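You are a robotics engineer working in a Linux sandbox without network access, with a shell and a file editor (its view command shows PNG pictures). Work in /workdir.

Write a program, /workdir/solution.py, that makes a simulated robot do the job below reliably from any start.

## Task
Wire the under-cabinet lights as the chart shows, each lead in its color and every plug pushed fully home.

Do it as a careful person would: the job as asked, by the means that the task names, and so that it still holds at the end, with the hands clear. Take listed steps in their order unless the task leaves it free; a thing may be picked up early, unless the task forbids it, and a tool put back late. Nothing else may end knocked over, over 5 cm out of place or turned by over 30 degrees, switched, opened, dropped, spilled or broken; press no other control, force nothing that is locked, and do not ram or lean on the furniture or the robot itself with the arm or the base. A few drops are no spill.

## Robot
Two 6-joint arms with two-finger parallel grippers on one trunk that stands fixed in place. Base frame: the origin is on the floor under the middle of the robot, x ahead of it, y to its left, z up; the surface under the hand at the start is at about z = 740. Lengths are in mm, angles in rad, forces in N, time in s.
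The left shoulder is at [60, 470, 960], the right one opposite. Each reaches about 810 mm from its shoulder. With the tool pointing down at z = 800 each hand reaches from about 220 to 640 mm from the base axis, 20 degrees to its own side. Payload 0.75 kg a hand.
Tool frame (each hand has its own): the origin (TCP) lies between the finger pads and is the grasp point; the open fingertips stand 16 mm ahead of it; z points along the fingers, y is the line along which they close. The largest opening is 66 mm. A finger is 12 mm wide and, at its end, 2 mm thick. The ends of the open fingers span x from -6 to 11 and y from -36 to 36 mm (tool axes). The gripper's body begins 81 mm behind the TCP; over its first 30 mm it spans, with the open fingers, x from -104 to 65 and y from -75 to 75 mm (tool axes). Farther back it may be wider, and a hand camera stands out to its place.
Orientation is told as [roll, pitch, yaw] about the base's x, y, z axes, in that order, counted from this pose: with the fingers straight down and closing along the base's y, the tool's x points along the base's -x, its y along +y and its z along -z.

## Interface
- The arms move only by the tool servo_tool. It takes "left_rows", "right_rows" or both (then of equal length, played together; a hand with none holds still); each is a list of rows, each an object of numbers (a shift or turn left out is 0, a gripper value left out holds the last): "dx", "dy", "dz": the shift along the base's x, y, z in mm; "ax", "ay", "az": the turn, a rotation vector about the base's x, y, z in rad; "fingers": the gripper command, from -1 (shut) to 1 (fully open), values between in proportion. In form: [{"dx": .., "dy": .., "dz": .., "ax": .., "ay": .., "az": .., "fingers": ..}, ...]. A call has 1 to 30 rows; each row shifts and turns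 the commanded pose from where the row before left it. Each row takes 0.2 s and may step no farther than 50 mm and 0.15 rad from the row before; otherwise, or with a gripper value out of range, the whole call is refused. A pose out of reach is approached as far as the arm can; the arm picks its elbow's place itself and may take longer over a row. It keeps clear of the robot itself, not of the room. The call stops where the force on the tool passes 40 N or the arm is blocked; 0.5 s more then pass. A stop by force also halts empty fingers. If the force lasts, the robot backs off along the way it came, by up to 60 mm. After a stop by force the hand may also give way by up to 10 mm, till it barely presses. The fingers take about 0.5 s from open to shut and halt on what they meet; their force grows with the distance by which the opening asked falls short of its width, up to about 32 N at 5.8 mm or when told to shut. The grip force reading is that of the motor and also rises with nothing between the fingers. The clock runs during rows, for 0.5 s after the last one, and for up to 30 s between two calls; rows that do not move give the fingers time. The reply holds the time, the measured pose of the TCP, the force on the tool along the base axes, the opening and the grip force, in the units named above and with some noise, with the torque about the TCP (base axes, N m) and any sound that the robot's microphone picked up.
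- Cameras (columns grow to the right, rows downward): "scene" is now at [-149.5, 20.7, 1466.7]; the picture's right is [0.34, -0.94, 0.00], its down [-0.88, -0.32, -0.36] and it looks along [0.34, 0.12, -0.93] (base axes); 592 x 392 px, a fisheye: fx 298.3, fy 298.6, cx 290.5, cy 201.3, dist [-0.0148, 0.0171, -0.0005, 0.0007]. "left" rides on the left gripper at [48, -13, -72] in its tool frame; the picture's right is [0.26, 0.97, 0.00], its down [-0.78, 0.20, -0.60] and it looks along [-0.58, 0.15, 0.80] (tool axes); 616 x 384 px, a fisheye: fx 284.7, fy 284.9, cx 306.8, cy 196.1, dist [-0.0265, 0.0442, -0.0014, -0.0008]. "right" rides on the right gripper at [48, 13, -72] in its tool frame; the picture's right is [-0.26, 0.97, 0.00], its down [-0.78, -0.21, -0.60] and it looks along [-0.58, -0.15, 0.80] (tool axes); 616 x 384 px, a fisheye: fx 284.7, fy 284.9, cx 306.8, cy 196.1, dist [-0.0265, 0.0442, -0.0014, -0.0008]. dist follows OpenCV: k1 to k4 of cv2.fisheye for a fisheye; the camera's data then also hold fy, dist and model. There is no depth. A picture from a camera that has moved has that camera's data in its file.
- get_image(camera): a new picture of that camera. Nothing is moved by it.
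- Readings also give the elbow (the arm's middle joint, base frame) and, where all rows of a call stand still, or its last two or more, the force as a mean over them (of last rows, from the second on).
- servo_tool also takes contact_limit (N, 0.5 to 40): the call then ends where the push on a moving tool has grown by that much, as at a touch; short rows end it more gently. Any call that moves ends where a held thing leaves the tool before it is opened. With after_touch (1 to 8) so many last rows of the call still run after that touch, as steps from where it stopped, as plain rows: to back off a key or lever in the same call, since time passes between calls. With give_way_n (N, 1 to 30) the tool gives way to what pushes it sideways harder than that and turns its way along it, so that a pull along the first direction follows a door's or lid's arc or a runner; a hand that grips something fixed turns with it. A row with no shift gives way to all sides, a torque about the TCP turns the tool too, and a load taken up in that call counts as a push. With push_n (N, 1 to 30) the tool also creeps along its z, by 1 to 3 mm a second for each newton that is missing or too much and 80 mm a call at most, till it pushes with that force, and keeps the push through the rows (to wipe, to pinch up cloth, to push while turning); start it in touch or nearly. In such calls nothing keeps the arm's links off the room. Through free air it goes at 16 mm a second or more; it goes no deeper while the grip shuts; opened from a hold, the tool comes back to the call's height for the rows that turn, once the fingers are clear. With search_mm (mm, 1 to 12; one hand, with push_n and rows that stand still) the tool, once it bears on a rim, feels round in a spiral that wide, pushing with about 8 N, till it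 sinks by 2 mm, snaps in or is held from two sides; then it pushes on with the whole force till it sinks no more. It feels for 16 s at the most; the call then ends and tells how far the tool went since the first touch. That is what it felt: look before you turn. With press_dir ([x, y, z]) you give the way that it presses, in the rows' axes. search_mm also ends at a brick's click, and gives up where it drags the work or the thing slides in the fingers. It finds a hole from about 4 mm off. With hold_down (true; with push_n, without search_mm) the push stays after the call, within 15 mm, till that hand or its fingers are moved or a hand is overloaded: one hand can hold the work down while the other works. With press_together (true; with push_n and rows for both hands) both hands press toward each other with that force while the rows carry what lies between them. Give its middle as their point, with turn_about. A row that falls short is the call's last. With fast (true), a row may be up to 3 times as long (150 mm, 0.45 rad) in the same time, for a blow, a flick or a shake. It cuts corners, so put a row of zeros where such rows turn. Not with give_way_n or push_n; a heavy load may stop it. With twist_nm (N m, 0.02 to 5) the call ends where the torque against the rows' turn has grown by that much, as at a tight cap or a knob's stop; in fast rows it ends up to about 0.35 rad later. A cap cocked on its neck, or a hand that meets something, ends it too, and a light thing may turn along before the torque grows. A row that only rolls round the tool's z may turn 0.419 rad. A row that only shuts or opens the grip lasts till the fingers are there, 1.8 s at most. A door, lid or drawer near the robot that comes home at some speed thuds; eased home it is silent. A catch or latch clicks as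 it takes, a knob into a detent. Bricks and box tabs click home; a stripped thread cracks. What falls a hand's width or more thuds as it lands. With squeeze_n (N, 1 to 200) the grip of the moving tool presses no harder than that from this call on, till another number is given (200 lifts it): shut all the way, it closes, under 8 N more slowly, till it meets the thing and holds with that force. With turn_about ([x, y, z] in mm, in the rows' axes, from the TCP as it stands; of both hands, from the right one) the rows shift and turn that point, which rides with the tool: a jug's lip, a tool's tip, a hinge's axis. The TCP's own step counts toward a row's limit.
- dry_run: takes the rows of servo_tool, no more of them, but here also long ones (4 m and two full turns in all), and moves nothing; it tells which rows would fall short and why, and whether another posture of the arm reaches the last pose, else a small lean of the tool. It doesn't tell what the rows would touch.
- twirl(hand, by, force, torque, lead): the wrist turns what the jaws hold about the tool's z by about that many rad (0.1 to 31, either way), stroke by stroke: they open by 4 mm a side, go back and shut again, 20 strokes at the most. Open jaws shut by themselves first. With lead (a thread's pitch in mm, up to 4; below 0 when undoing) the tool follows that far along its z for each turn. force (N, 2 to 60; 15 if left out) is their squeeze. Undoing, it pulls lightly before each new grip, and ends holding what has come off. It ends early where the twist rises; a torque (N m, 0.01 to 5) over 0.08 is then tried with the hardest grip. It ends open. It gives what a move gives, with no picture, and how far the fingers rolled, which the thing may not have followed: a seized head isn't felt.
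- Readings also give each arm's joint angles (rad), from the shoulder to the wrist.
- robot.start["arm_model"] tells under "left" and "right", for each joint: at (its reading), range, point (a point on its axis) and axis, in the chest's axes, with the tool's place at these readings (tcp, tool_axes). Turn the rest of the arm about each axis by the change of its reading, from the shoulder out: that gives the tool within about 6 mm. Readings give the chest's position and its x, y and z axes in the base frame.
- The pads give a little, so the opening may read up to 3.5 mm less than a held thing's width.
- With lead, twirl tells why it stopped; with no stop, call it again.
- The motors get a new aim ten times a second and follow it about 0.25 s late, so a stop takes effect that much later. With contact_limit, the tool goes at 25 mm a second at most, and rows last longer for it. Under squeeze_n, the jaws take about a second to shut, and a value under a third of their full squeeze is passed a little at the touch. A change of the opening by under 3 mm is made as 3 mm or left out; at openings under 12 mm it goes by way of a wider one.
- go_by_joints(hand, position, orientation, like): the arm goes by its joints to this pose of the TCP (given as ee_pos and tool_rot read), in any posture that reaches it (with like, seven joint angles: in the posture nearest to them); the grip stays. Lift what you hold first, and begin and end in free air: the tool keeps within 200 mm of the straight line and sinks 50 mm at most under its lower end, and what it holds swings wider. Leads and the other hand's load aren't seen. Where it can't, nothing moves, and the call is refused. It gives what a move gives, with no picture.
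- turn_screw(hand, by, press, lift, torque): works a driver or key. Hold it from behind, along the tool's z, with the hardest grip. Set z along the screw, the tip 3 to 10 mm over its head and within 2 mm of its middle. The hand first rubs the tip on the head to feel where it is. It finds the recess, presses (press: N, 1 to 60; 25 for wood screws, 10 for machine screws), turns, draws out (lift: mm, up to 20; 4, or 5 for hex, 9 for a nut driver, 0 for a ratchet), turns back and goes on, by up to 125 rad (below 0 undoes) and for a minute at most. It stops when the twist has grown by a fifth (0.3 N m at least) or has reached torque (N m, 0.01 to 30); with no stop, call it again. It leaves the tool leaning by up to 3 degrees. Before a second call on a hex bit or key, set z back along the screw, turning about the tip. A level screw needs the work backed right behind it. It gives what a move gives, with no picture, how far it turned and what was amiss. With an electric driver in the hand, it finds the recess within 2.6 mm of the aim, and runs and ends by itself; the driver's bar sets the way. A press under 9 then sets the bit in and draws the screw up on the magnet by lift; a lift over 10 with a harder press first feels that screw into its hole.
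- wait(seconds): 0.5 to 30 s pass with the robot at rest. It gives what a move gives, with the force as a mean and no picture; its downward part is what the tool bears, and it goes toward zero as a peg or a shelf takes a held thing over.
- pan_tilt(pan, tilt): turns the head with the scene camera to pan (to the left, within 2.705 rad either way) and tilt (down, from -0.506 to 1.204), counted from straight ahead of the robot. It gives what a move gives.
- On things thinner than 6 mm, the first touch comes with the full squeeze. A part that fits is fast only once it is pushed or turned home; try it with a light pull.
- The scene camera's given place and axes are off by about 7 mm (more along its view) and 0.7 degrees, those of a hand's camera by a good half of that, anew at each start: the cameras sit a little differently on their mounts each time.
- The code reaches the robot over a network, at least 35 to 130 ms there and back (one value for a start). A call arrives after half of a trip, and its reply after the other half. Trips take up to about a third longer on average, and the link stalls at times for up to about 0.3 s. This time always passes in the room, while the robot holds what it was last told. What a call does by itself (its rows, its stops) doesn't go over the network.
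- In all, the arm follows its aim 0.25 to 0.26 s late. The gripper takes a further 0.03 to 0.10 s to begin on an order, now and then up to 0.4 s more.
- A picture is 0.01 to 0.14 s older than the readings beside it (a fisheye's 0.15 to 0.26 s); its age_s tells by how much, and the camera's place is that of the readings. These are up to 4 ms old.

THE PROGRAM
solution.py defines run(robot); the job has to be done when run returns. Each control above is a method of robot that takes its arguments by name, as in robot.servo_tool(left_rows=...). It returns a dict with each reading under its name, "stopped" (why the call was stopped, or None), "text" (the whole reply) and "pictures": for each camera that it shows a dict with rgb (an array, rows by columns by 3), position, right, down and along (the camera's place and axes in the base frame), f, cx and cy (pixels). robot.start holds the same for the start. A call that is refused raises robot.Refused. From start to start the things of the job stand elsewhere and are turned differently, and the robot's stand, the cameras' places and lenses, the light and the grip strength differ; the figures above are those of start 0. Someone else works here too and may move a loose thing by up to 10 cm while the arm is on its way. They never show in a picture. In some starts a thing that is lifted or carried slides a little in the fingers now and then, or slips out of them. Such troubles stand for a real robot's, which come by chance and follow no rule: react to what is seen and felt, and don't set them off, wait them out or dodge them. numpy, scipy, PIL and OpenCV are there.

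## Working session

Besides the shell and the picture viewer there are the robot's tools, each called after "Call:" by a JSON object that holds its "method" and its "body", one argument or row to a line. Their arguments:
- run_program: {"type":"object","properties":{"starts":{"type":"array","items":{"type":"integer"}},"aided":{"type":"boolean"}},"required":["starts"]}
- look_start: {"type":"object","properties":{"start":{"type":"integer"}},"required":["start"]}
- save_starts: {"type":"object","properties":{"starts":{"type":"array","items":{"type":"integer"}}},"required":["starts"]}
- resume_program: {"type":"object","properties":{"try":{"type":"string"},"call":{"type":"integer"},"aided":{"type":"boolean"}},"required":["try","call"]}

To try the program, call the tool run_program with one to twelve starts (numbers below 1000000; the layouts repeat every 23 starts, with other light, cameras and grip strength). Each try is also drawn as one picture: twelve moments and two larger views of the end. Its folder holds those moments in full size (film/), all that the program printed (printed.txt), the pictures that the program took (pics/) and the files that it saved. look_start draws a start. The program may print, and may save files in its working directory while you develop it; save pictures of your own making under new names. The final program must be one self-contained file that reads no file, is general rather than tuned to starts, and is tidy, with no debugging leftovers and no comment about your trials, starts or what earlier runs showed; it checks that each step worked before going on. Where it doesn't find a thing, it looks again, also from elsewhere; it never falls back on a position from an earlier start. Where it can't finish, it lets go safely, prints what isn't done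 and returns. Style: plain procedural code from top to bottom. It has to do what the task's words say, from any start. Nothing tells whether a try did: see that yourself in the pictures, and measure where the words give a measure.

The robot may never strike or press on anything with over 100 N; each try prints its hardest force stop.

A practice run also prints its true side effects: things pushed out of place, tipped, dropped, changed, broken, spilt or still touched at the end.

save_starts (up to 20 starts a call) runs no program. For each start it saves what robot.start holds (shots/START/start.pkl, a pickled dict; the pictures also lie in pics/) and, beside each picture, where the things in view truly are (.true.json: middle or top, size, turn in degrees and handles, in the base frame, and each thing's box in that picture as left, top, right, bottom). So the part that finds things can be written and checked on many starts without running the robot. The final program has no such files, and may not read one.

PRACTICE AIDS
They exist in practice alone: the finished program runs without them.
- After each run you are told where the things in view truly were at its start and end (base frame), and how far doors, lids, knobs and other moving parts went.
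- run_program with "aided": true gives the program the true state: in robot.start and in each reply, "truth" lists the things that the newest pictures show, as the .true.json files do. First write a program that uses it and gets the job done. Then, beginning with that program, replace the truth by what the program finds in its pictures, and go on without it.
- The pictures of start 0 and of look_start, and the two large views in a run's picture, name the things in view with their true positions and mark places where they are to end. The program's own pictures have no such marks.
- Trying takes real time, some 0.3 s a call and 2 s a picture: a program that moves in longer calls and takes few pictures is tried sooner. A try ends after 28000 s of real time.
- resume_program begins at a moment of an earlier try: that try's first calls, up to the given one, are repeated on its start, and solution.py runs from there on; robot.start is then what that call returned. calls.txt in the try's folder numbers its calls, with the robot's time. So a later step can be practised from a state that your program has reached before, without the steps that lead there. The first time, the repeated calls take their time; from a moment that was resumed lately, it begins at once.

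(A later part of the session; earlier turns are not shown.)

```bash
cd /workdir && cat src/70_act.py src/80_main.py dbg.py build.sh dev.py
```

```text
# ---------------------------------------------------------------- taking a plug and pushing it home

def opening(width):
    return width / 33 - 1


def withdraw(rig, hand, distance):
    tool = true_tool(rig, hand)
    move(rig, hand, shifted(tool, distance * unit(UP - tool[:3, 2])), step=15, learn=1.0)


def park(rig, hand):
    tool, goal = true_tool(rig, hand), parked(rig, hand)
    if off_by(rig, hand, goal) > 30:
        move(rig, hand, shifted(tool, [min(0, -60 - tool[0, 3]), 0, max(0, 100 - tool[2, 3])]), goal, step=40, fingers=1.0)


def survey(rig, shift=0.0):
    """Pictures of the whole bench from above; each hand begins in the middle, where it sees most of the rail."""
    pictures, middle = [], rig["base"][1, 3]
    x = max(255 + rig["base"][0, 3], -255) + abs(shift) / 2
    for hand, last in (("left", BENCH_LEFT - 80), ("right", BENCH_RIGHT + 70)):
        park(rig, "right" if hand == "left" else "left")
        first = middle + 45 * SIDE[hand]
        for y in np.linspace(first, last, int(abs(last - first) / 150) + 2) + shift:
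            move(rig, hand, posed([x, y, 160], 0, 0, -0.2) @ frame([0, 0, 0], TOOL_DOWN), step=40, fingers=1.0)
            picture = look(rig, hand)
            if rig[hand]["located"] and rig[hand]["mount"] is not None:
                pictures.append(bench_view(picture))
    return pictures


def sight_plug(rig, hand, colour, plug, spread):
    """Looks at a plug that should lie about there: its pose, or None."""
    picture = look(rig, hand)
    view = inverse(picture["camera"])
    state, _, found, share = search(picture, PLUGS[colour], lambda state: view @ plug @ offset(state), np.zeros(6),
                                    np.diag(spread) ** 2, picture["free"], 22, 3)
    trace("sight", hand, rig, plug @ offset(state), state, found, share, colour)
    return plug @ offset(state) if found > 22 and share > 0.5 else None


def sight_held(rig, hand, colour, held):
    """Looks at the plug in the fingers, which may have slid: its pose in the tool's frame, or None."""
    picture, view = look(rig, hand, held), inverse(rig[hand]["mount"])
    mask = without(picture, picture["inside"], view, gripper_solids(rig["reply"][hand + "_width"]), 1)
    results = [search(picture, PLUGS[colour], lambda state: view @ held @ offset(state), np.zeros(6), np.diag(spread) ** 2, mask, reach, count)
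               for spread, reach, count in (([1, 0.4, 0.7, 0.02, 0.03, 0.015], 8, 1), ([4, 0.5, 4, 0.02, 0.25, 0.02], 25, 4))]
    state, _, found, share = results[int(results[1][2] > 1.1 * results[0][2] + 1)]
    trace("held", hand, rig, held @ offset(state), results, colour)
    return held @ offset(state) if share > 0.45 and holding(rig, hand) else None


def holding(rig, hand):
    return 10 < rig["reply"][hand + "_width"] < 16


def levelled(plug):
    """The plug's pose without its roll: the fingers square it up as they shut."""
    return posed(plug[:3, 3], np.arctan2(plug[1, 0], plug[0, 0]), 0, np.arcsin(plug[2, 0]))


def take(rig, hand, colour, plug, pitch):
    """Grips a plug and lifts it. Returns its pose in the tool's frame, or None if it is not where it was or not held well."""
    park(rig, "right" if hand == "left" else "left")
    for height, spread in ((50, [4, 4, 2, 0.08, 0.05, 0.08]), (20, [1.5, 1.5, 1.5, 0.08, 0.05, 0.04])):
        over = shifted(levelled(plug) @ grip(pitch), UP * height - 0.25 * height * plug[:3, 0])
        ways = [shifted(over, UP * 40), over] if height > 30 else [over]
        if move(rig, hand, *ways, fingers=opening(44 if height > 30 else GRIP_OPENING)):
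            return None
        plug = sight_plug(rig, hand, colour, plug, spread)
        if plug is None:
            return None
    goal = levelled(plug) @ grip(pitch)
    settle(rig, hand, shifted(goal, UP * 15), 2.5, 2, step=8)
    move(rig, hand, goal, step=5, learn=0)
    if off_by(rig, hand, goal) > 2.2:
        rig[hand]["aim"] = shifted(rig[hand]["aim"], 0.7 * difference(goal, true_tool(rig, hand))[:3].clip(-4, 4))
        move(rig, hand, goal, learn=0)
    trace("down", hand, rig, difference(goal, true_tool(rig, hand)))
    before = true_tool(rig, hand)
    set_fingers(rig, hand, 0)
    held = inverse(before) @ levelled(plug)
    held = frame(held[:3, 3] * [1, 0, 1], squared(np.c_[held[:3, 0] * [1, 0, 1], [0, 1, 0], held[:3, 2] * [1, 0, 1]]))
    trace("shut", hand, rig, rig["reply"][hand + "_width"], difference(before, true_tool(rig, hand)))
    if holding(rig, hand):
        move(rig, hand, shifted(goal, UP * 35), step=10)
        held = sight_held(rig, hand, colour, held)
        if held is not None:
            return held
        move(rig, hand, shifted(goal, UP * 3), step=10, learn=0)
    let_go(rig, hand, GRIP_OPENING)
    return None


def let_go(rig, hand, width):
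    set_fingers(rig, hand, width)
    withdraw(rig, hand, 45)


def carry(rig, hand, goal):
    """Takes a held plug over the things on the bench and down to the goal; False if it is lost or something is in the way."""
    tool = true_tool(rig, hand)
    stopped = move(rig, hand, shifted(tool, UP * max(0, 30 - tool[2, 3])), shifted(goal, UP * max(0, 35 - goal[2, 3])), goal, step=20)
    return holding(rig, hand) and not stopped


def lay_down(rig, hand, spot, held):
    goal = shifted(spot, UP * 2) @ inverse(held)
    if carry(rig, hand, shifted(goal, UP * 15)):
        move(rig, hand, goal, step=5, learn=0)
    let_go(rig, hand, GRIP_OPENING)


def pin_place(rig, hand, end, held):
    """Where the held plug's pin ends, from the mouth of the socket."""
    return apply(inverse(socket_frame(end)) @ true_tool(rig, hand) @ held, [PIN_TIP, 0, 0])


def push_home(rig, hand, end, roll, held):
    """Pushes the pin in, step by step. Gives up early where it stands on the face beside the hole."""
    rig["heard"] = ""
    for depth in (2, 5, 8, 11, 14, 17, 20, 23, 26):
        stopped = move(rig, hand, home_pose(end, roll, -depth) @ inverse(held), step=4 + depth, learn=0)
        pin = pin_place(rig, hand, end, held)
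        trace("push", hand, rig, depth, pin, rig["reply"][hand + "_contact_force"])
        if "snap" in rig["heard"] or stopped or not holding(rig, hand) or (depth >= 5 and pin[0] < 1.5 + depth / 8):
            break
    return "snap" in rig["heard"] or pin[0] > PIN_TIP - BODY - 1


def plug_in(rig, hand, colour, end, held):
    """Lines the held plug up with a socket and pushes it home. Returns the roll at which it went in, or None."""
    cost, roll = best_roll(rig, hand, end, held)
    if cost == np.inf or not carry(rig, hand, home_pose(end, roll, 26) @ inverse(held)):
        return None
    for attempt in range(4):
        for gap in (26, 12):
            if (attempt or gap < 20) and move(rig, hand, home_pose(end, roll, gap) @ inverse(held), step=8, learn=0.7):
                return None
            held = sight_held(rig, hand, colour, held)
            if held is None or strain(rig, hand, home_pose(end, roll) @ inverse(held), 14, end) == np.inf:
                return None
        for gap in (8, 4.5, 8, 4.5, 8, 4.5):
            move(rig, hand, home_pose(end, roll, gap) @ inverse(held), step=8)
            if gap < 5 and np.linalg.norm(pin_place(rig, hand, end, held)[1:]) < 1.0:
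                break
        if push_home(rig, hand, end, roll, held):
            return roll
    return None


def seated(rig, hand, colour, end, roll):
    """The pose of the plug that is seen at a socket, or None."""
    return sight_plug(rig, hand, colour, home_pose(end, roll), [3, 0.7, 0.7, 0.1, 0.02, 0.02])


def transfer(rig, colour, plug, end, leads, fixed):
    """Brings one plug to its socket or, where no hand reaches both, to a place in between."""
    cost, hand, pitch = plan_insertion(rig, plug, end)
    spot = None
    if cost > 14:
        relay = plan_relay(rig, plug, end, leads, fixed)
        if relay[0] + 6 < cost:
            _, hand, pitch, spot = relay
    trace("plan", str(hand), rig, end, plug[:3, 3], cost, pitch, spot)
    held = None if hand is None else take(rig, hand, colour, plug, pitch)
    if held is None:
        return
    if spot is not None:
        lay_down(rig, hand, spot, held)
        return
    roll = plug_in(rig, hand, colour, end, held)
    if roll is None:
        if holding(rig, hand):
            move(rig, hand, shifted(true_tool(rig, hand), [-20, 0, 0]), learn=0)
            lay_down(rig, hand, lying([-90, socket_frame(end)[1, 3], 0]), held)
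        else:
            let_go(rig, hand, GRIP_OPENING)
        return
    let_go(rig, hand, LET_GO_OPENING)
    set_fingers(rig, hand, 50)
    pose = seated(rig, hand, colour, end, roll)
    if pose is not None:
        rig["plugged"][end] = home_pose(end, roll)
    trace("done", hand, rig, end, None if pose is None else pose[:3, 3] - home_pose(end)[:3, 3])


# ---------------------------------------------------------------- the job

def middle_of(connection):
    return (socket_frame(connection[1])[:3, 3] + socket_frame(connection[2])[:3, 3]) / 2


def first_plug(rig, connection, open_ones, leads):
    """Of the lead that lies best for this connection, the plug to take first and its socket."""
    def way(pair):
        return np.sum(((pair[1]["ends"][0][:3, 3] + pair[1]["ends"][1][:3, 3]) / 2 - middle_of(pair[0])) ** 2)
    orders = (list(zip(chosen, leads)) for chosen in itertools.permutations(open_ones, len(leads)) if connection in chosen)
    lead = next(lead for other, lead in min(orders, key=lambda order: sum(map(way, order))) if other == connection)
    plugs = sorted(lead["ends"], key=lambda plug: plug[1, 3])
    ends = sorted(connection[1:], key=lambda end: socket_frame(end)[1, 3])

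    def cost(side):
        apart = (socket_frame(ends[side])[1, 3] - plugs[1 - side][1, 3]) * (2 * side - 1)
        return (max(0, 70 - apart) / 25) ** 2 + (max(0, apart - 170) / 60) ** 2 + min(8, plan_insertion(rig, plugs[side], ends[side])[0]) / 4
    side = min((0, 1), key=cost)
    return plugs[side], ends[side]


def wire(rig, connection):
    colour, doubts = connection[0], 0
    for _ in range(12):
        empty = [end for end in connection[1:] if end not in rig["plugged"]]
        if not empty:
            return
        open_ones = [other for other in CHART if other[0] == colour and not all(end in rig["plugged"] for end in other[1:])]
        fixed = next((rig["plugged"][end] for end in connection[1:] if end not in empty), None)
        leads, lead = find_leads(survey(rig, (0, 30, -30)[doubts % 3]), colour, len(open_ones), fixed)
        if not leads or (doubts < 2 and (len(leads) < len(open_ones) or (fixed is not None and lead < 0.08))):
            doubts += 1
            continue
        plug, end = first_plug(rig, connection, open_ones, leads) if fixed is None else (leads[0]["ends"][1], empty[0])
        transfer(rig, colour, plug, end, leads, fixed)
        doubts = 0


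def find_rail(rig):
    for pan, tilt in ((0, 0.85), (0.2, 0.95), (-0.2, 0.75)):
        rig["robot"].pan_tilt(pan=pan, tilt=tilt)
        rig["robot"].wait(seconds=0.5)
        rail = rail_in_scene(prepared(rig["robot"].get_image(camera="scene")["pictures"]["scene"]))
        if rail is not None:
            return rail
    return None


def run(robot):
    rig = {"robot": robot, "reply": robot.start, "heard": "", "base": np.eye(4), "plugged": {}}
    for hand in ("right", "left"):
        rig[hand] = new_arm(robot.start, hand)
        move(rig, hand, parked(rig, hand), step=40, learn=1.0, fingers=1.0)
        rig[hand]["rest"] = rig[hand]["joints"]
    rail = find_rail(rig)
    if rail is None:
        print("Not done: the rail with the devices was not found.")
        return
    rig["base"] = inverse(rail)

    # The splitter is filled from the robot's middle outward, since a hand leans outward to reach the middle.
    def from_middle(connection):
        return min(abs((rail @ socket_frame(end))[1, 3]) + 1000 * (end[0] != "splitter") for end in connection[1:])
    for connection in sorted(CHART, key=from_middle):
        wire(rig, connection)
    for hand in SIDE:
        park(rig, hand)
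    missing = [" ".join(end) for connection in CHART for end in connection[1:] if end not in rig["plugged"]]
    print("Not done: no plug is home in " + ", ".join(missing) if missing else "All five leads are plugged in.")


import pickle, copy, time, traceback
LOG = []
np.set_printoptions(precision=1, suppress=True, linewidth=200)
class Spy:
    def __init__(s, robot): s.r = robot; s.start = robot.start; s.Refused = robot.Refused; s.n = 0; SPY.append(s)
    def __getattr__(s, name):
        def call(**k):
            r = getattr(s.r, name)(**k); s.n += 1
            LOG.append(('call', s.n, name, k, {a: b for a, b in r.items() if a not in ('pictures',)}))
            if r.get('stopped'): print('  STOP', s.n, r['stopped'])
            if r.get('heard'): print('  HEARD', s.n, r['heard'])
            return r
        return call
SPY = []
def state(rig): return {h: copy.deepcopy(rig[h]) for h in SIDE if h in rig} | {'base': rig['base'], 'plugged': dict(rig['plugged'])}
def deg(pose): return np.degrees([np.arctan2(pose[1, 0], pose[0, 0]), np.arctan2(pose[2, 1], pose[2, 2]), np.arcsin(pose[2, 0])])
def trace(kind, hand, rig, *a):
    n = SPY[0].n
    if kind == 'look':
        p, found, share, error = a
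        d = difference(true_tool(rig, hand, error), true_tool(rig, hand))
        print('    look', n, hand[0], true_tool(rig, hand, error)[:3, 3], '%.0f %.2f' % (found, share), 'jump', d[:3], np.degrees(d[3:]), '' if p['located'] else 'NOT')
        LOG.append(('look', n, hand, state(rig), error, p['located'], found, share, rig['reply'][hand + '_width'])); return
    if kind == 'move':
        d = difference(a[0], true_tool(rig, hand))
        if np.linalg.norm(d[:3]) > 9: print('    move', n, hand[0], a[0][:3, 3], 'MISS', d[:3], np.degrees(d[3:]), rig[hand]['joints'])
        LOG.append(('move', n, hand, d, a[1], a[2], rig[hand]['joints'], rig[hand]['friction'])); return
    if kind == 'leads':
        print('leads', n, hand, 'margin %.2f' % a[3], *['%s %s %s %.2f|' % (sorted(l['plugs']), l['ends'][0][:2, 3].round(), l['ends'][1][:2, 3].round(), l['score']) for l in a[0]])
    elif kind == 'sight': print('  sight', n, a[0][:3, 3], deg(a[0]), 'd', a[1][:3], '%.0f %.2f' % a[2:4])
    elif kind == 'held': print('  held', n, a[0][:3, 3], 'pitch %.1f' % np.degrees(np.arcsin(a[0][2, 0])), *['| %s %s %.0f %.2f' % (r[0][:3], np.degrees(r[0][3:]), r[2], r[3]) for r in a[1]], rig['reply'][hand + '_width'])
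    else: print(' ', kind, n, hand[0], *a)
    LOG.append((kind, n, hand) + a)
plain_run = run
def run(robot):
    t = time.time(); c = time.process_time()
    try: plain_run(Spy(robot))
    except Exception: traceback.print_exc(); print(traceback.format_exc())
    start = {k: v for k, v in robot.start.items() if k != 'pictures'}
    pickle.dump((start, LOG), open('log.pkl', 'wb'))
    print('real %.0f cpu %.0f' % (time.time() - t, time.process_time() - c), '\n' * 3000)
#!/bin/bash
# dev build with tracing; "./build.sh final" strips trace lines
cd /workdir
if [ "$1" = final ]; then cat src/*.py | grep -v '^ *trace(' > solution.py; else cat src/*.py dbg.py > solution.py; fi
python3 -c "import solution" && wc -l solution.py
import glob,pickle,time
exec(''.join(open(f).read() for f in sorted(glob.glob('/workdir/src/*.py'))))
from load import load,show
from mont import mont
np.set_printoptions(precision=2,suppress=True,linewidth=170)
def draw(p,items,s=2,rot=True,mask=None):
    im=cv2.resize(p['rgb'][:,:,::-1],None,fx=s,fy=s,interpolation=cv2.INTER_CUBIC)
    for k,(model,pose) in enumerate(items):
        rows,_,px,n=seen_edges(p,model,pose,p['inside'] if mask is None else mask)
        for u in px: cv2.circle(im,tuple(np.int32(((u+.5)*s-.5)*16)),14,[(0,0,255),(255,0,255),(0,255,255),(255,255,0)][k%4],-1,cv2.LINE_AA,4)
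    return cv2.rotate(im,cv2.ROTATE_180) if rot else im
from kin import rmat
def given(p):
    h=p['hand'];r=p['reading'];return inverse(frame(r[h+'_ee_pos'],rmat(r[h+'_tool_rot'])))@camera_frame(p)
def tint(p,mask,s=1):
    im=(255*(p['rgb'][:,:,::-1]/255.)**.7).astype(np.uint8);im[...,2]=np.where(mask>0,im[...,2],np.minimum(255,im[...,2].astype(int)+90))
    return cv2.resize(cv2.rotate(im,cv2.ROTATE_180),None,fx=s,fy=s)
def trace(*a): pass
def replay8(k):
    S,P=load(f'runs/008_start{k}')
    rig={'base':inverse(rail_in_scene(prepared(P[0]))),'plugged':{},**{h:new_arm(S,h) for h in SIDE}};out=[]
    for i in (3,2,1,4,8,7,6,10):
        p=P[i];h=p['hand'];rig['reply']=p['reading'];note_pose(rig[h],read_pose(p['reading'],h),np.array(p['reading'][h+'_joint angles'])[JOINTS])
        out.append(locate(rig,h,p))
    return rig,out,P[0]['truth']
```

```bash
cd /workdir && ls runs/010_start0 | head; ls runs/010_start0/film | head -20; grep -v '^$' runs/010_start0/printed.txt | grep -E 'leads|plan|done|STOP|HEARD|held|push|shut|down|Not|All' | cut -c1-190 | awk 'NR>30' | head -170
```

```text
calls.txt
film
film.png
log.pkl
pics
printed.txt
solution.py
00_0s.png
01_63s.png
02_181s.png
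03_344s.png
04_582s.png
05_795s.png
06_1205s.png
07_1645s.png
08_2023s.png
09_2362s.png
10_2909s.png
11_3333s.png
  STOP 121 stopped in row 1 (right hand): the force on the tool passed its limit at 40 N (the readings are from after the stop); the commanded pose is now the measured one
  push 121 r 14 [ 5.4 -0.2 -0.5] [6.4, 8.9, 5.2]
  held 124 [ 4.9  0.  12.8] pitch 19.0 | [0.  0.  0.2] [-0.1 -0.5  0.5] 24 0.72 | [ 0.2 -0.  -0.2] [ 0.2 -3.   0.8] 25 0.72 12.9
  held 127 [ 4.9  0.  12.7] pitch 18.7 | [-0.1  0.   0.1] [ 0.1 -0.2  0.1] 24 0.70 | [-0.1  0.  -0.2] [ 0.1 -1.9  0.2] 24 0.69 12.8
  push 130 r 2 [0.2 0.1 0.2] [-13.1, -15.0, 4.6]
  push 131 r 5 [2.1 0.  0.3] [-19.0, -19.2, 7.0]
  held 134 [ 4.9  0.  12.7] pitch 18.8 | [ 0. -0. -0.] [-0.1  0.  -0.1] 24 0.70 | [ 0.3 -0.  -0.4] [-0.1 -1.2  0. ] 25 0.71 12.8
  held 137 [ 4.9  0.  12.7] pitch 18.7 | [-0.  0.  0.] [ 0. -0. -0.] 24 0.70 | [ 0.   0.  -0.1] [ 0.1 -0.5  0. ] 24 0.70 12.8
  push 140 r 2 [ 0.4 -0.2  0.4] [-10.3, -10.9, 5.5]
  push 141 r 5 [ 1.8 -0.3  0.3] [-11.9, -13.0, 5.6]
leads 169 white margin 1.45 [-1, 2] [-14. 133.] [-83.  -1.] 0.53| [0, 1] [-167.  -93.] [-114.  -19.] 0.49| [3, 4] [ -91. -210.] [ -92. -301.] 0.44|
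  plan 169 r ('splitter', '1') [-83.3  -1.  -25. ] 0.5410198984614494 0.3490658503988659 None
  down 178 r [ 0.2  0.8 -4.1 -0.   0.  -0. ]
  shut 179 r 12.8 [ 0.2 -0.  -0.  -0.   0.  -0. ]
  held 182 [ 5.8 -0.  16.3] pitch 19.9 | [-0.5 -0.   0.1] [ 0.2 -0.2  0. ] 26 0.72 | [-0.7  0.   0.3] [-0.  0.  0.] 26 0.72 12.8
  held 185 [ 5.8  0.  16.2] pitch 19.7 | [-0.1  0.   0.1] [ 0.1 -0.2 -0.1] 26 0.72 | [-0.2  0.   0. ] [ 0.3 -1.6  0. ] 27 0.72 12.8
  held 188 [ 5.9  0.  16.1] pitch 19.5 | [-0.1  0.   0. ] [-0.1 -0.2  0. ] 28 0.75 | [-0.1 -0.  -0.1] [ 0.  -1.2  0.1] 28 0.76 12.8
  push 195 r 2 [ 1.  -0.2  0.1] [-15.9, -17.4, 5.1]
  push 196 r 5 [ 3.1 -0.3 -0. ] [-21.3, -22.2, 7.5]
  STOP 197 stopped in row 1 (right hand): the force on the tool passed its limit at 40 N (the readings are from after the stop); the commanded pose is now the measured one
  push 197 r 8 [ 4.8 -0.2  0. ] [-0.8, 0.1, 4.9]
  held 200 [ 5.8  0.  16.1] pitch 19.6 | [ 0.1 -0.   0.1] [0.1 0.  0.1] 27 0.76 | [ 0.1 -0.   0.1] [ 0.2 -0.2  0.2] 27 0.72 12.8
  held 203 [ 5.8  0.  16. ] pitch 19.5 | [-0.   0.   0.1] [ 0.1 -0.1  0. ] 26 0.72 | [-0.   0.  -0.1] [ 0.1 -0.9  0.1] 26 0.70 12.8
  push 206 r 2 [ 0.5 -0.3  0. ] [-15.2, -15.3, 5.2]
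  push 207 r 5 [ 1.7 -0.3 -0.1] [-18.7, -19.1, 5.8]
  held 210 [ 5.8  0.  16. ] pitch 19.5 | [ 0. -0. -0.] [ 0.   0.1 -0.1] 25 0.71 | [ 0.2 -0.  -0.4] [ 0.2 -1.8  0.1] 28 0.76 12.8
  held 213 [ 5.8  0.  16. ] pitch 19.5 | [-0.  0.  0.] [-0.1 -0.1 -0. ] 26 0.72 | [ 0.2 -0.  -0.3] [ 0.1 -1.1  0.1] 27 0.74 12.8
  push 216 r 2 [ 0.6 -0.5  0.1] [-13.9, -15.5, 3.9]
  push 217 r 5 [ 2.2 -0.5 -0.1] [-18.2, -20.6, 5.2]
  push 218 r 8 [ 3.  -0.5 -0.1] [-21.0, -22.0, 8.4]
  push 219 r 11 [ 3.9 -0.3 -0.2] [-23.1, -23.3, 10.4]
  push 220 r 14 [ 4.7 -0.3 -0.3] [-25.6, -23.3, 9.5]
  STOP 221 stopped in row 1 (right hand): the force on the tool passed its limit at 40 N (the readings are from after the stop); the commanded pose is now the measured one
  push 221 r 17 [ 4.7 -0.  -0.7] [7.3, 9.7, 4.8]
  held 224 [ 5.7  0.  15.8] pitch 18.7 | [-0.   0.   0.2] [ 0.1 -0.8  0.1] 25 0.73 | [ 0.1  0.  -0.2] [ 0.4 -3.3  0.4] 26 0.72 12.8
  held 227 [ 5.8  0.1 15.8] pitch 18.1 | [-0.  0. -0.] [-0.1 -0.6  0. ] 26 0.73 | [ 0.1  0.  -0.2] [ 0.1 -1.4  0.2] 26 0.73 12.8
  push 230 r 2 [ 0.4 -0.4 -0.1] [-14.7, -17.4, 4.5]
  push 231 r 5 [ 1.6 -0.3 -0.1] [-17.8, -18.5, 6.0]
leads 259 white margin 1.44 [-1, 3] [-14. 133.] [-84.   1.] 0.52| [0, 1] [-167.  -93.] [-113.  -19.] 0.48| [2, 4] [ -90. -210.] [ -92. -301.] 0.43|
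  plan 259 r ('splitter', '1') [-83.5   0.5 -25. ] 0.5026287197979801 0.3490658503988659 None
  down 267 r [-1.4  0.7 -0.5  0.  -0.   0. ]
  shut 268 r 12.8 [-0.9 -0.5  0.1 -0.   0.  -0. ]
  held 271 [ 5.4 -0.  12.5] pitch 19.9 | [-0.2 -0.   0.3] [ 0.2 -0.   0.2] 23 0.71 | [-0.7  0.   1.1] [-0.1  3.3 -0.3] 24 0.72 12.8
  held 274 [ 5.5 -0.  12.3] pitch 19.6 | [-0.2  0.   0.2] [ 0.2 -0.3 -0.1] 23 0.69 | [-0.4  0.   0.4] [-0.   0.2 -0.3] 23 0.71 12.8
  held 277 [ 5.6  0.  12.2] pitch 19.6 | [-0.1  0.   0. ] [-0.  0. -0.] 23 0.69 | [-0.2  0.   0.2] [-0.2  0.6 -0.1] 23 0.69 12.8
  push 284 r 2 [ 0.9 -0.2  0. ] [-15.6, -16.6, 4.7]
  push 285 r 5 [ 2.7 -0.1 -0. ] [-18.5, -20.6, 9.6]
  push 286 r 8 [ 3.1 -0.4  0.1] [-21.3, -22.9, 8.8]
  push 287 r 11 [ 4.3 -0.3 -0.3] [-24.1, -24.3, 11.3]
  STOP 288 stopped in row 1 (right hand): the force on the tool passed its limit at 40 N (the readings are from after the stop); the commanded pose is now the measured one
  push 288 r 14 [ 4.9  0.2 -0.6] [3.2, 7.3, 5.6]
  held 291 [ 5.6  0.  11.9] pitch 19.2 | [-0.1  0.   0.3] [-0.  -0.4  0. ] 23 0.71 | [-0.3  0.   0.4] [-0.1 -0.1 -0. ] 23 0.71 12.8
  held 294 [ 5.7  0.  11.8] pitch 19.0 | [-0.1  0.   0.1] [-0.  -0.2  0. ] 23 0.70 | [ 0.   0.  -0.3] [ 0.1 -2.3  0.4] 24 0.72 12.8
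  push 297 r 2 [ 0.2  0.3 -1.8] [-14.1, -15.4, 4.2]
  push 298 r 5 [ 0.4  0.4 -1.8] [-23.3, -22.7, 9.1]
  held 301 [ 5.7  0.1 11.8] pitch 19.1 | [-0.  0.  0.] [-0.1  0.1 -0. ] 23 0.69 | [ 0.   0.  -0.4] [ 0.1 -2.6  0.4] 23 0.69 12.8
  held 304 [ 5.7  0.1 11.7] pitch 19.1 | [-0.  0.  0.] [-0.1 -0.  -0. ] 23 0.69 | [-0.  -0.  -0.5] [ 0.2 -3.7  0.4] 23 0.68 12.8
  push 307 r 2 [ 0.3 -0.4 -0.1] [-14.0, -16.2, 4.6]
  push 308 r 5 [ 1.9 -0.5 -0.1] [-17.8, -18.7, 7.6]
  held 311 [ 5.7  0.1 11.7] pitch 19.2 | [ 0. -0.  0.] [ 0.   0.1 -0.1] 23 0.69 | [-0.   0.   0.1] [ 0.   0.2 -0.1] 23 0.71 12.8
  held 314 [ 5.8  0.1 11.7] pitch 19.1 | [-0.  0. -0.] [-0.1 -0.  -0. ] 23 0.70 | [ 0.2 -0.  -0.3] [ 0.  -1.   0.2] 24 0.71 12.8
  push 317 r 2 [-0.1 -0.3 -0.1] [-13.3, -16.6, 3.4]
  push 318 r 5 [ 2.  -0.3 -0.1] [-21.6, -22.3, 7.6]
leads 346 white margin 1.49 [-1, 2] [-14. 133.] [-81.  -0.] 0.53| [0, 1] [-166.  -93.] [-113.  -19.] 0.49| [3, 4] [ -90. -210.] [ -92. -301.] 0.47|
  plan 346 r ('splitter', '1') [-81.3  -0.3 -25. ] 0.47986987772493234 0.3490658503988659 None
  down 354 r [ 0.2 -1.4  0.4 -0.  -0.  -0. ]
  shut 355 r 12.8 [-0.3 -0.1  0.2 -0.   0.   0. ]
  held 358 [ 2.8 -0.  12.5] pitch 19.2 | [-0.2 -0.   0.2] [ 0.4 -0.5 -0. ] 18 0.55 | [-0.1 -0.   0. ] [ 0.5 -1.3 -0.1] 20 0.60 12.8
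  held 361 [ 2.9 -0.  12.4] pitch 19.3 | [-0.1  0.   0.1] [ 0.2  0.  -0.1] 21 0.66 | [ 0.  -0.  -0.1] [ 0.4 -0.7 -0.1] 21 0.67 12.8
  held 364 [ 3.  -0.  12.2] pitch 19.3 | [-0.1  0.   0.1] [ 0.1  0.  -0. ] 21 0.66 | [-0.4  0.1  0.4] [-0.1  0.8 -0.1] 22 0.68 12.8
  push 367 r 2 [ 0.7 -0.4  0.2] [-12.1, -13.0, 3.3]
  push 368 r 5 [ 1.5 -0.3 -0. ] [-14.1, -16.7, 3.6]
  held 371 [ 2.9 -0.  12.3] pitch 19.2 | [ 0.  0. -0.] [-0.  -0.1  0.1] 22 0.70 | [-0.1  0.   0.1] [-0.1  0.4  0. ] 22 0.70 12.8
  held 374 [ 3.  -0.  12.2] pitch 19.4 | [-0.1 -0.   0. ] [ 0.   0.2 -0. ] 22 0.68 | [-0.  0.  0.] [ 0.   0.3 -0.1] 22 0.70 12.8
  push 377 r 2 [0.9 0.1 0.3] [-14.8, -17.4, 4.7]
  push 378 r 5 [ 2.3 -0.1  0.3] [-14.3, -14.2, 7.2]
  push 379 r 8 [ 3.7 -0.1  0.3] [-22.3, -21.8, 9.6]
  push 380 r 11 [ 4.9  0.2 -0.4] [-26.0, -24.6, 9.7]
  STOP 381 stopped in row 1 (right hand): the force on the tool passed its limit at 40 N (the readings are from after the stop); the commanded pose is now the measured one
  push 381 r 14 [ 5.   0.5 -0.6] [4.0, 8.2, 5.2]
  held 384 [ 3.   0.  11.8] pitch 18.7 | [-0.1  0.   0.4] [-0.2 -0.7  0.4] 23 0.71 | [-0.2  0.1  0.4] [-0.2 -0.8  0.4] 23 0.71 12.8
  held 387 [ 3.1  0.  11.7] pitch 18.4 | [-0.1  0.   0.1] [-0.  -0.3  0.1] 24 0.73 | [-0.  0. -0.] [ 0.  -0.8  0.1] 23 0.71 12.8
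  push 390 r 2 [-0.2  1.6 -0.5] [-14.9, -15.1, 4.7]
  push 391 r 5 [-0.   1.5 -0.6] [-21.3, -22.3, 7.1]
  held 394 [ 3.   0.  11.7] pitch 18.1 | [ 0. -0. -0.] [-0.1 -0.3 -0.2] 23 0.71 | [ 0.6 -0.1 -0.6] [ 0.1 -1.7 -0. ] 22 0.69 12.8
  held 397 [ 3.   0.  11.7] pitch 18.0 | [ 0. -0. -0.] [ 0.1 -0.1 -0. ] 22 0.70 | [ 0.1 -0.  -0.1] [ 0.2 -0.5 -0. ] 22 0.70 12.8
  push 400 r 2 [ 0.8 -0.3  0.4] [-10.6, -10.7, 4.9]
  push 401 r 5 [ 2.2 -0.3 -0. ] [-19.2, -19.4, 6.8]
  push 402 r 8 [ 4.1 -0.1 -0.2] [-25.3, -25.0, 9.0]
  push 403 r 11 [ 4.3 -0.2 -0.2] [-25.5, -24.7, 8.5]
  push 404 r 14 [ 5.  -0.2 -0.3] [-28.4, -26.4, 9.7]
  STOP 405 stopped in row 1 (right hand): the force on the tool passed its limit at 40 N (the readings are from after the stop); the commanded pose is now the measured one
  push 405 r 17 [ 4.9 -0.  -0.3] [7.0, 8.8, 5.8]
leads 433 white margin 1.47 [-1, 3] [-14. 133.] [-83.  -4.] 0.52| [0, 1] [-115.  -21.] [-167.  -93.] 0.48| [2, 4] [ -90. -210.] [ -92. -301.] 0.47|
  plan 433 r ('splitter', '1') [-83.5  -3.5 -25. ] 0.4552684449789481 0.3490658503988659 None
  down 443 r [ 2.5  1.9  2.1  0.  -0.  -0. ]
  shut 444 r 12.9 [ 0.5 -0.9 -0.4  0.   0.  -0. ]
  held 447 [ 2.3  0.  11.3] pitch 20.1 | [-0.2  0.  -0.3] [ 0.2  0.2 -0.8] 22 0.68 | [-0.3  0.  -0.2] [ 0.1  0.6 -0.9] 23 0.72 12.9
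  held 450 [ 2.5  0.  11.2] pitch 19.5 | [-0.2 -0.   0. ] [ 0.1 -0.6 -0.1] 21 0.69 | [-0.2 -0.  -0. ] [ 0.2 -0.9 -0.1] 21 0.69 12.9
  held 453 [ 2.5  0.  11.2] pitch 19.5 | [-0.1  0.   0. ] [ 0.2 -0.   0.1] 21 0.67 | [-0.2  0.   0.2] [0.1 0.2 0. ] 21 0.67 12.9
  push 456 r 2 [-0.1  0.6 -1.8] [-15.3, -18.1, 3.8]
  push 457 r 5 [ 0.   0.7 -1.8] [-21.3, -22.7, 6.9]
  held 460 [ 2.6  0.  11.1] pitch 19.4 | [-0. -0.  0.] [ 0.1 -0.1  0.1] 21 0.69 | [-0.  0.  0.] [ 0.1 -0.1  0.2] 21 0.69 12.9
  held 463 [ 2.6 -0.  11.1] pitch 19.5 | [-0. -0.  0.] [0. 0. 0.] 21 0.67 | [-0. -0.  0.] [0.1 0.  0. ] 21 0.67 12.9
  push 466 r 2 [ 0.9 -0.1 -0. ] [-14.9, -18.4, 4.3]
  push 467 r 5 [ 2.7 -0.1 -0.2] [-20.9, -23.2, 7.8]
  STOP 468 stopped in row 1 (right hand): the force on the tool passed its limit at 40 N (the readings are from after the stop); the commanded pose is now the measured one
  push 468 r 8 [ 4.3 -0.1 -0.3] [1.2, 3.2, 3.5]
  held 471 [ 2.4  0.  11. ] pitch 18.7 | [0.1 0.  0.2] [-0.2 -0.7  0.6] 23 0.72 | [ 0.5 -0.  -0.3] [ 0.2 -2.9  0.9] 24 0.73 12.8
  held 474 [ 2.5  0.  11. ] pitch 18.3 | [-0. -0. -0.] [ 0.2 -0.4  0.1] 21 0.69 | [ 0.1 -0.  -0.2] [ 0.2 -1.   0.2] 24 0.73 12.8
  push 477 r 2 [ 0.6 -0.2 -0.2] [-11.4, -12.1, 5.3]
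  push 478 r 5 [ 1.9  0.2 -0.1] [-19.5, -21.4, 5.6]
  held 481 [ 2.4  0.  11.1] pitch 17.9 | [ 0.1 -0.  -0. ] [ 0.  -0.4 -0.2] 23 0.71 | [ 0.2 -0.1 -0.4] [ 0.2 -2.4  0. ] 22 0.69 12.8
  held 484 [ 2.4  0.  11.1] pitch 17.8 | [-0. -0. -0.] [ 0.  -0.1  0.1] 22 0.67 | [-0.  -0.  -0.1] [ 0.  -0.5  0.1] 23 0.71 12.8
  push 491 r 2 [ 0.5 -0.1  0.1] [-14.2, -16.2, 4.4]
  push 492 r 5 [ 3.2 -0.2  0.2] [-14.0, -14.2, 8.4]
  push 493 r 8 [ 3.9 -0.3  0.2] [-24.7, -26.5, 7.5]
  push 494 r 11 [ 3.9 -0.3  0.2] [-24.8, -26.5, 8.6]
  STOP 495 stopped in row 1 (right hand): the force on the tool passed its limit at 40 N (the readings are from after the stop); the commanded pose is now the measured one
  push 495 r 14 [ 5.   0.2 -0.2] [5.2, 8.1, 4.2]
leads 523 white margin 1.46 [-1, 3] [-14. 133.] [-84.  -1.] 0.51| [0, 1] [-167.  -93.] [-115.  -21.] 0.47| [2, 4] [ -90. -210.] [ -92. -301.] 0.47|
  plan 523 r ('splitter', '1') [-83.6  -1.4 -25. ] 0.4968941534494415 0.3490658503988659 None
  down 531 r [ 0.1 -0.3  1.7 -0.  -0.   0. ]
  shut 532 r 12.9 [-0.6 -0.4  0.1 -0.   0.  -0. ]
  held 535 [ 3.  0. 11.] pitch 18.9 | [-0.2  0.   0.2] [ 0.3 -0.9  0.1] 19 0.59 | [-0.2  0.   0.1] [ 0.3 -1.3  0.2] 18 0.57 12.8
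  held 538 [ 3.1 -0.  10.9] pitch 18.6 | [-0.1 -0.   0.1] [ 0.2 -0.3 -0.2] 22 0.70 | [-0.2 -0.   0.1] [ 0.3 -0.5 -0.2] 23 0.72 12.8
  held 541 [ 3.2 -0.  10.8] pitch 18.6 | [-0.1  0.   0.1] [ 0. -0. -0.] 22 0.70 | [-0.3  0.   0.2] [-0.1  0.5 -0.1] 22 0.70 12.8
  push 544 r 2 [ 0.9  0.2 -0.7] [-14.8, -17.6, 5.9]
  push 545 r 5 [ 2.3  0.1 -0.7] [-18.9, -20.5, 8.4]
  push 546 r 8 [ 3.  -0.2 -0.8] [-20.8, -21.0, 9.0]
  push 547 r 11 [ 3.6  0.1 -0.9] [-24.7, -24.6, 9.9]
  STOP 548 stopped in row 1 (right hand): the force on the tool passed its limit at 40 N (the readings are from after the stop); the commanded pose is now the measured one
  push 548 r 14 [ 3.8  0.4 -1.4] [4.2, 5.4, 5.1]
  held 551 [ 3.3  0.  10.2] pitch 16.6 | [-0.3  0.   0.5] [-0.2 -2.  -0.3] 22 0.70 | [-0.1  0.  -0.1] [ 0.2 -6.   0.3] 25 0.73 12.8
  held 554 [ 3.5  0.  10.1] pitch 16.0 | [-0.2  0.   0.1] [-0.  -0.6  0.1] 23 0.69 | [ 0.  -0.  -0.3] [ 0.1 -2.4  0.3] 24 0.72 12.8
  push 557 r 2 [ 0.5 -0.2 -0.2] [-15.5, -18.8, 5.6]
  push 558 r 5 [ 1.5 -0.3 -0.2] [-17.5, -18.7, 5.3]
  held 561 [ 3.4  0.1 10.7] pitch 12.7 | [ 0. -0. -0.] [ 0.1 -0.4 -0.2] 22 0.68 | [ 0.2  0.  -0.5] [ 0.1 -3.4  0.3] 25 0.71 12.8
  held 564 [ 3.4  0.  10.7] pitch 12.6 | [ 0. -0. -0.] [ 0.1 -0.1  0. ] 23 0.68 | [-0.1 -0.  -0.1] [ 0.  -0.8 -0.1] 23 0.68 12.8
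  push 567 r 2 [ 0.3 -0.2  0.8] [-15.5, -16.7, 4.0]
  push 568 r 5 [ 2.  -0.3  0.5] [-19.8, -20.8, 7.3]
  held 571 [ 3.4  0.  10.7] pitch 12.7 | [ 0. -0. -0.] [ 0.2  0.1 -0. ] 21 0.65 | [-0.1  0.  -0.1] [ 0.1 -1.1  0.1] 24 0.70 12.8
  held 574 [ 3.4  0.  10.7] pitch 12.8 | [-0.  0.  0.] [0.  0.1 0.1] 24 0.71 | [-0.  0.  0.] [ 0.  -0.3  0.2] 23 0.68 12.8
  push 577 r 2 [-0.1 -0.1  0.7] [-15.2, -16.1, 5.5]
  push 578 r 5 [ 1.6 -0.2  0.5] [-12.7, -11.1, 6.4]
leads 606 white margin 1.47 [-1, 3] [-14. 133.] [-85.  -1.] 0.52| [0, 1] [-115.  -21.] [-167.  -93.] 0.50| [2, 4] [ -90. -210.] [ -92. -301.] 0.45|
  plan 606 r ('splitter', '1') [-85.1  -0.9 -25. ] 0.4825176415378526 0.3490658503988659 None
  down 615 r [ 2.5  1.9  0.8  0.  -0.  -0. ]
  shut 616 r 12.8 [-1.1  0.1 -0.   0.   0.  -0. ]
  held 619 [ 2.6 -0.  12.1] pitch 18.9 | [-0.3 -0.   0.3] [ 0.5 -0.9 -0.3] 23 0.72 | [-0.4 -0.   0.3] [ 0.5 -1.3 -0.3] 24 0.73 12.8
  held 622 [ 2.7 -0.  12. ] pitch 18.8 | [-0.1 -0.   0.1] [ 0.4 -0.1 -0.2] 23 0.72 | [-0.3 -0.   0.3] [ 0.3  0.6 -0.3] 22 0.70 12.8
  held 625 [ 2.7 -0.  11.9] pitch 18.6 | [-0.1  0.   0.1] [ 0.1 -0.1  0. ] 23 0.72 | [-0.1  0.   0.1] [ 0.1 -0.   0. ] 22 0.70 12.8
  push 628 r 2 [ 0.7  1.2 -0.4] [-13.2, -15.7, 4.0]
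  push 629 r 5 [ 0.9  1.3 -0.6] [-21.4, -22.2, 9.9]
  held 632 [ 2.7 -0.  11.9] pitch 18.4 | [ 0.1 -0.  -0. ] [ 0.1 -0.2  0.1] 23 0.72 | [ 0.  0. -0.] [-0.  -0.2  0.1] 24 0.74 12.8
  held 635 [ 2.7 -0.  11.9] pitch 18.3 | [-0.  0. -0.] [ 0.  -0.1  0.1] 22 0.68 | [ 0.   0.  -0.1] [ 0.1 -0.5  0.2] 22 0.69 12.8
  push 638 r 2 [ 0.7 -0.3 -0.1] [-14.7, -16.7, 4.0]
  push 639 r 5 [ 3.5 -0.4 -0.1] [-10.2, -9.0, 9.1]
  push 640 r 8 [ 4.1 -0.2 -0.2] [-23.5, -23.9, 9.0]
  push 641 r 11 [ 4.7 -0.3 -0.3] [-25.7, -25.6, 10.0]
  STOP 642 stopped in row 1 (right hand): the force on the tool passed its limit at 40 N (the readings are from after the stop); the commanded pose is now the measured one
  push 642 r 14 [ 4.9  0.  -0.6] [-0.5, 1.9, 3.7]
  held 645 [ 2.5 -0.  11.8] pitch 17.9 | [ 0.1 -0.   0.2] [-0.2 -0.4  0.4] 22 0.68 | [ 0.3 -0.  -0.1] [-0.1 -1.4  0.6] 23 0.71 12.8
  held 648 [ 2.6 -0.  11.8] pitch 17.8 | [-0.1  0.  -0. ] [-0.  -0.2  0. ] 22 0.70 | [ 0.   0.  -0.2] [ 0.1 -0.9  0.2] 24 0.72 12.8
  push 655 r 2 [ 0.4 -0.3 -1.4] [-13.1, -15.3, 2.6]
  push 656 r 5 [ 1.3 -0.1 -1.5] [-14.0, -14.9, 4.1]
  held 659 [ 2.6 -0.  11.3] pitch 16.4 | [-0.1  0.   0.5] [-0.3 -1.4 -0.5] 21 0.67 | [ 0.2 -0.  -0.2] [ 0.  -5.2  0.1] 23 0.72 12.8
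  held 662 [ 2.7  0.  11.3] pitch 15.7 | [-0.1  0.   0. ] [-0.2 -0.6  0.1] 21 0.69 | [ 0.2 -0.  -0.6] [-0.  -3.3  0.5] 24 0.73 12.8
  push 665 r 2 [ 0.3 -0.3 -0.6] [-15.3, -16.9, 3.9]
  push 666 r 5 [ 1.8 -0.2 -0.3] [-17.1, -19.3, 4.6]
```

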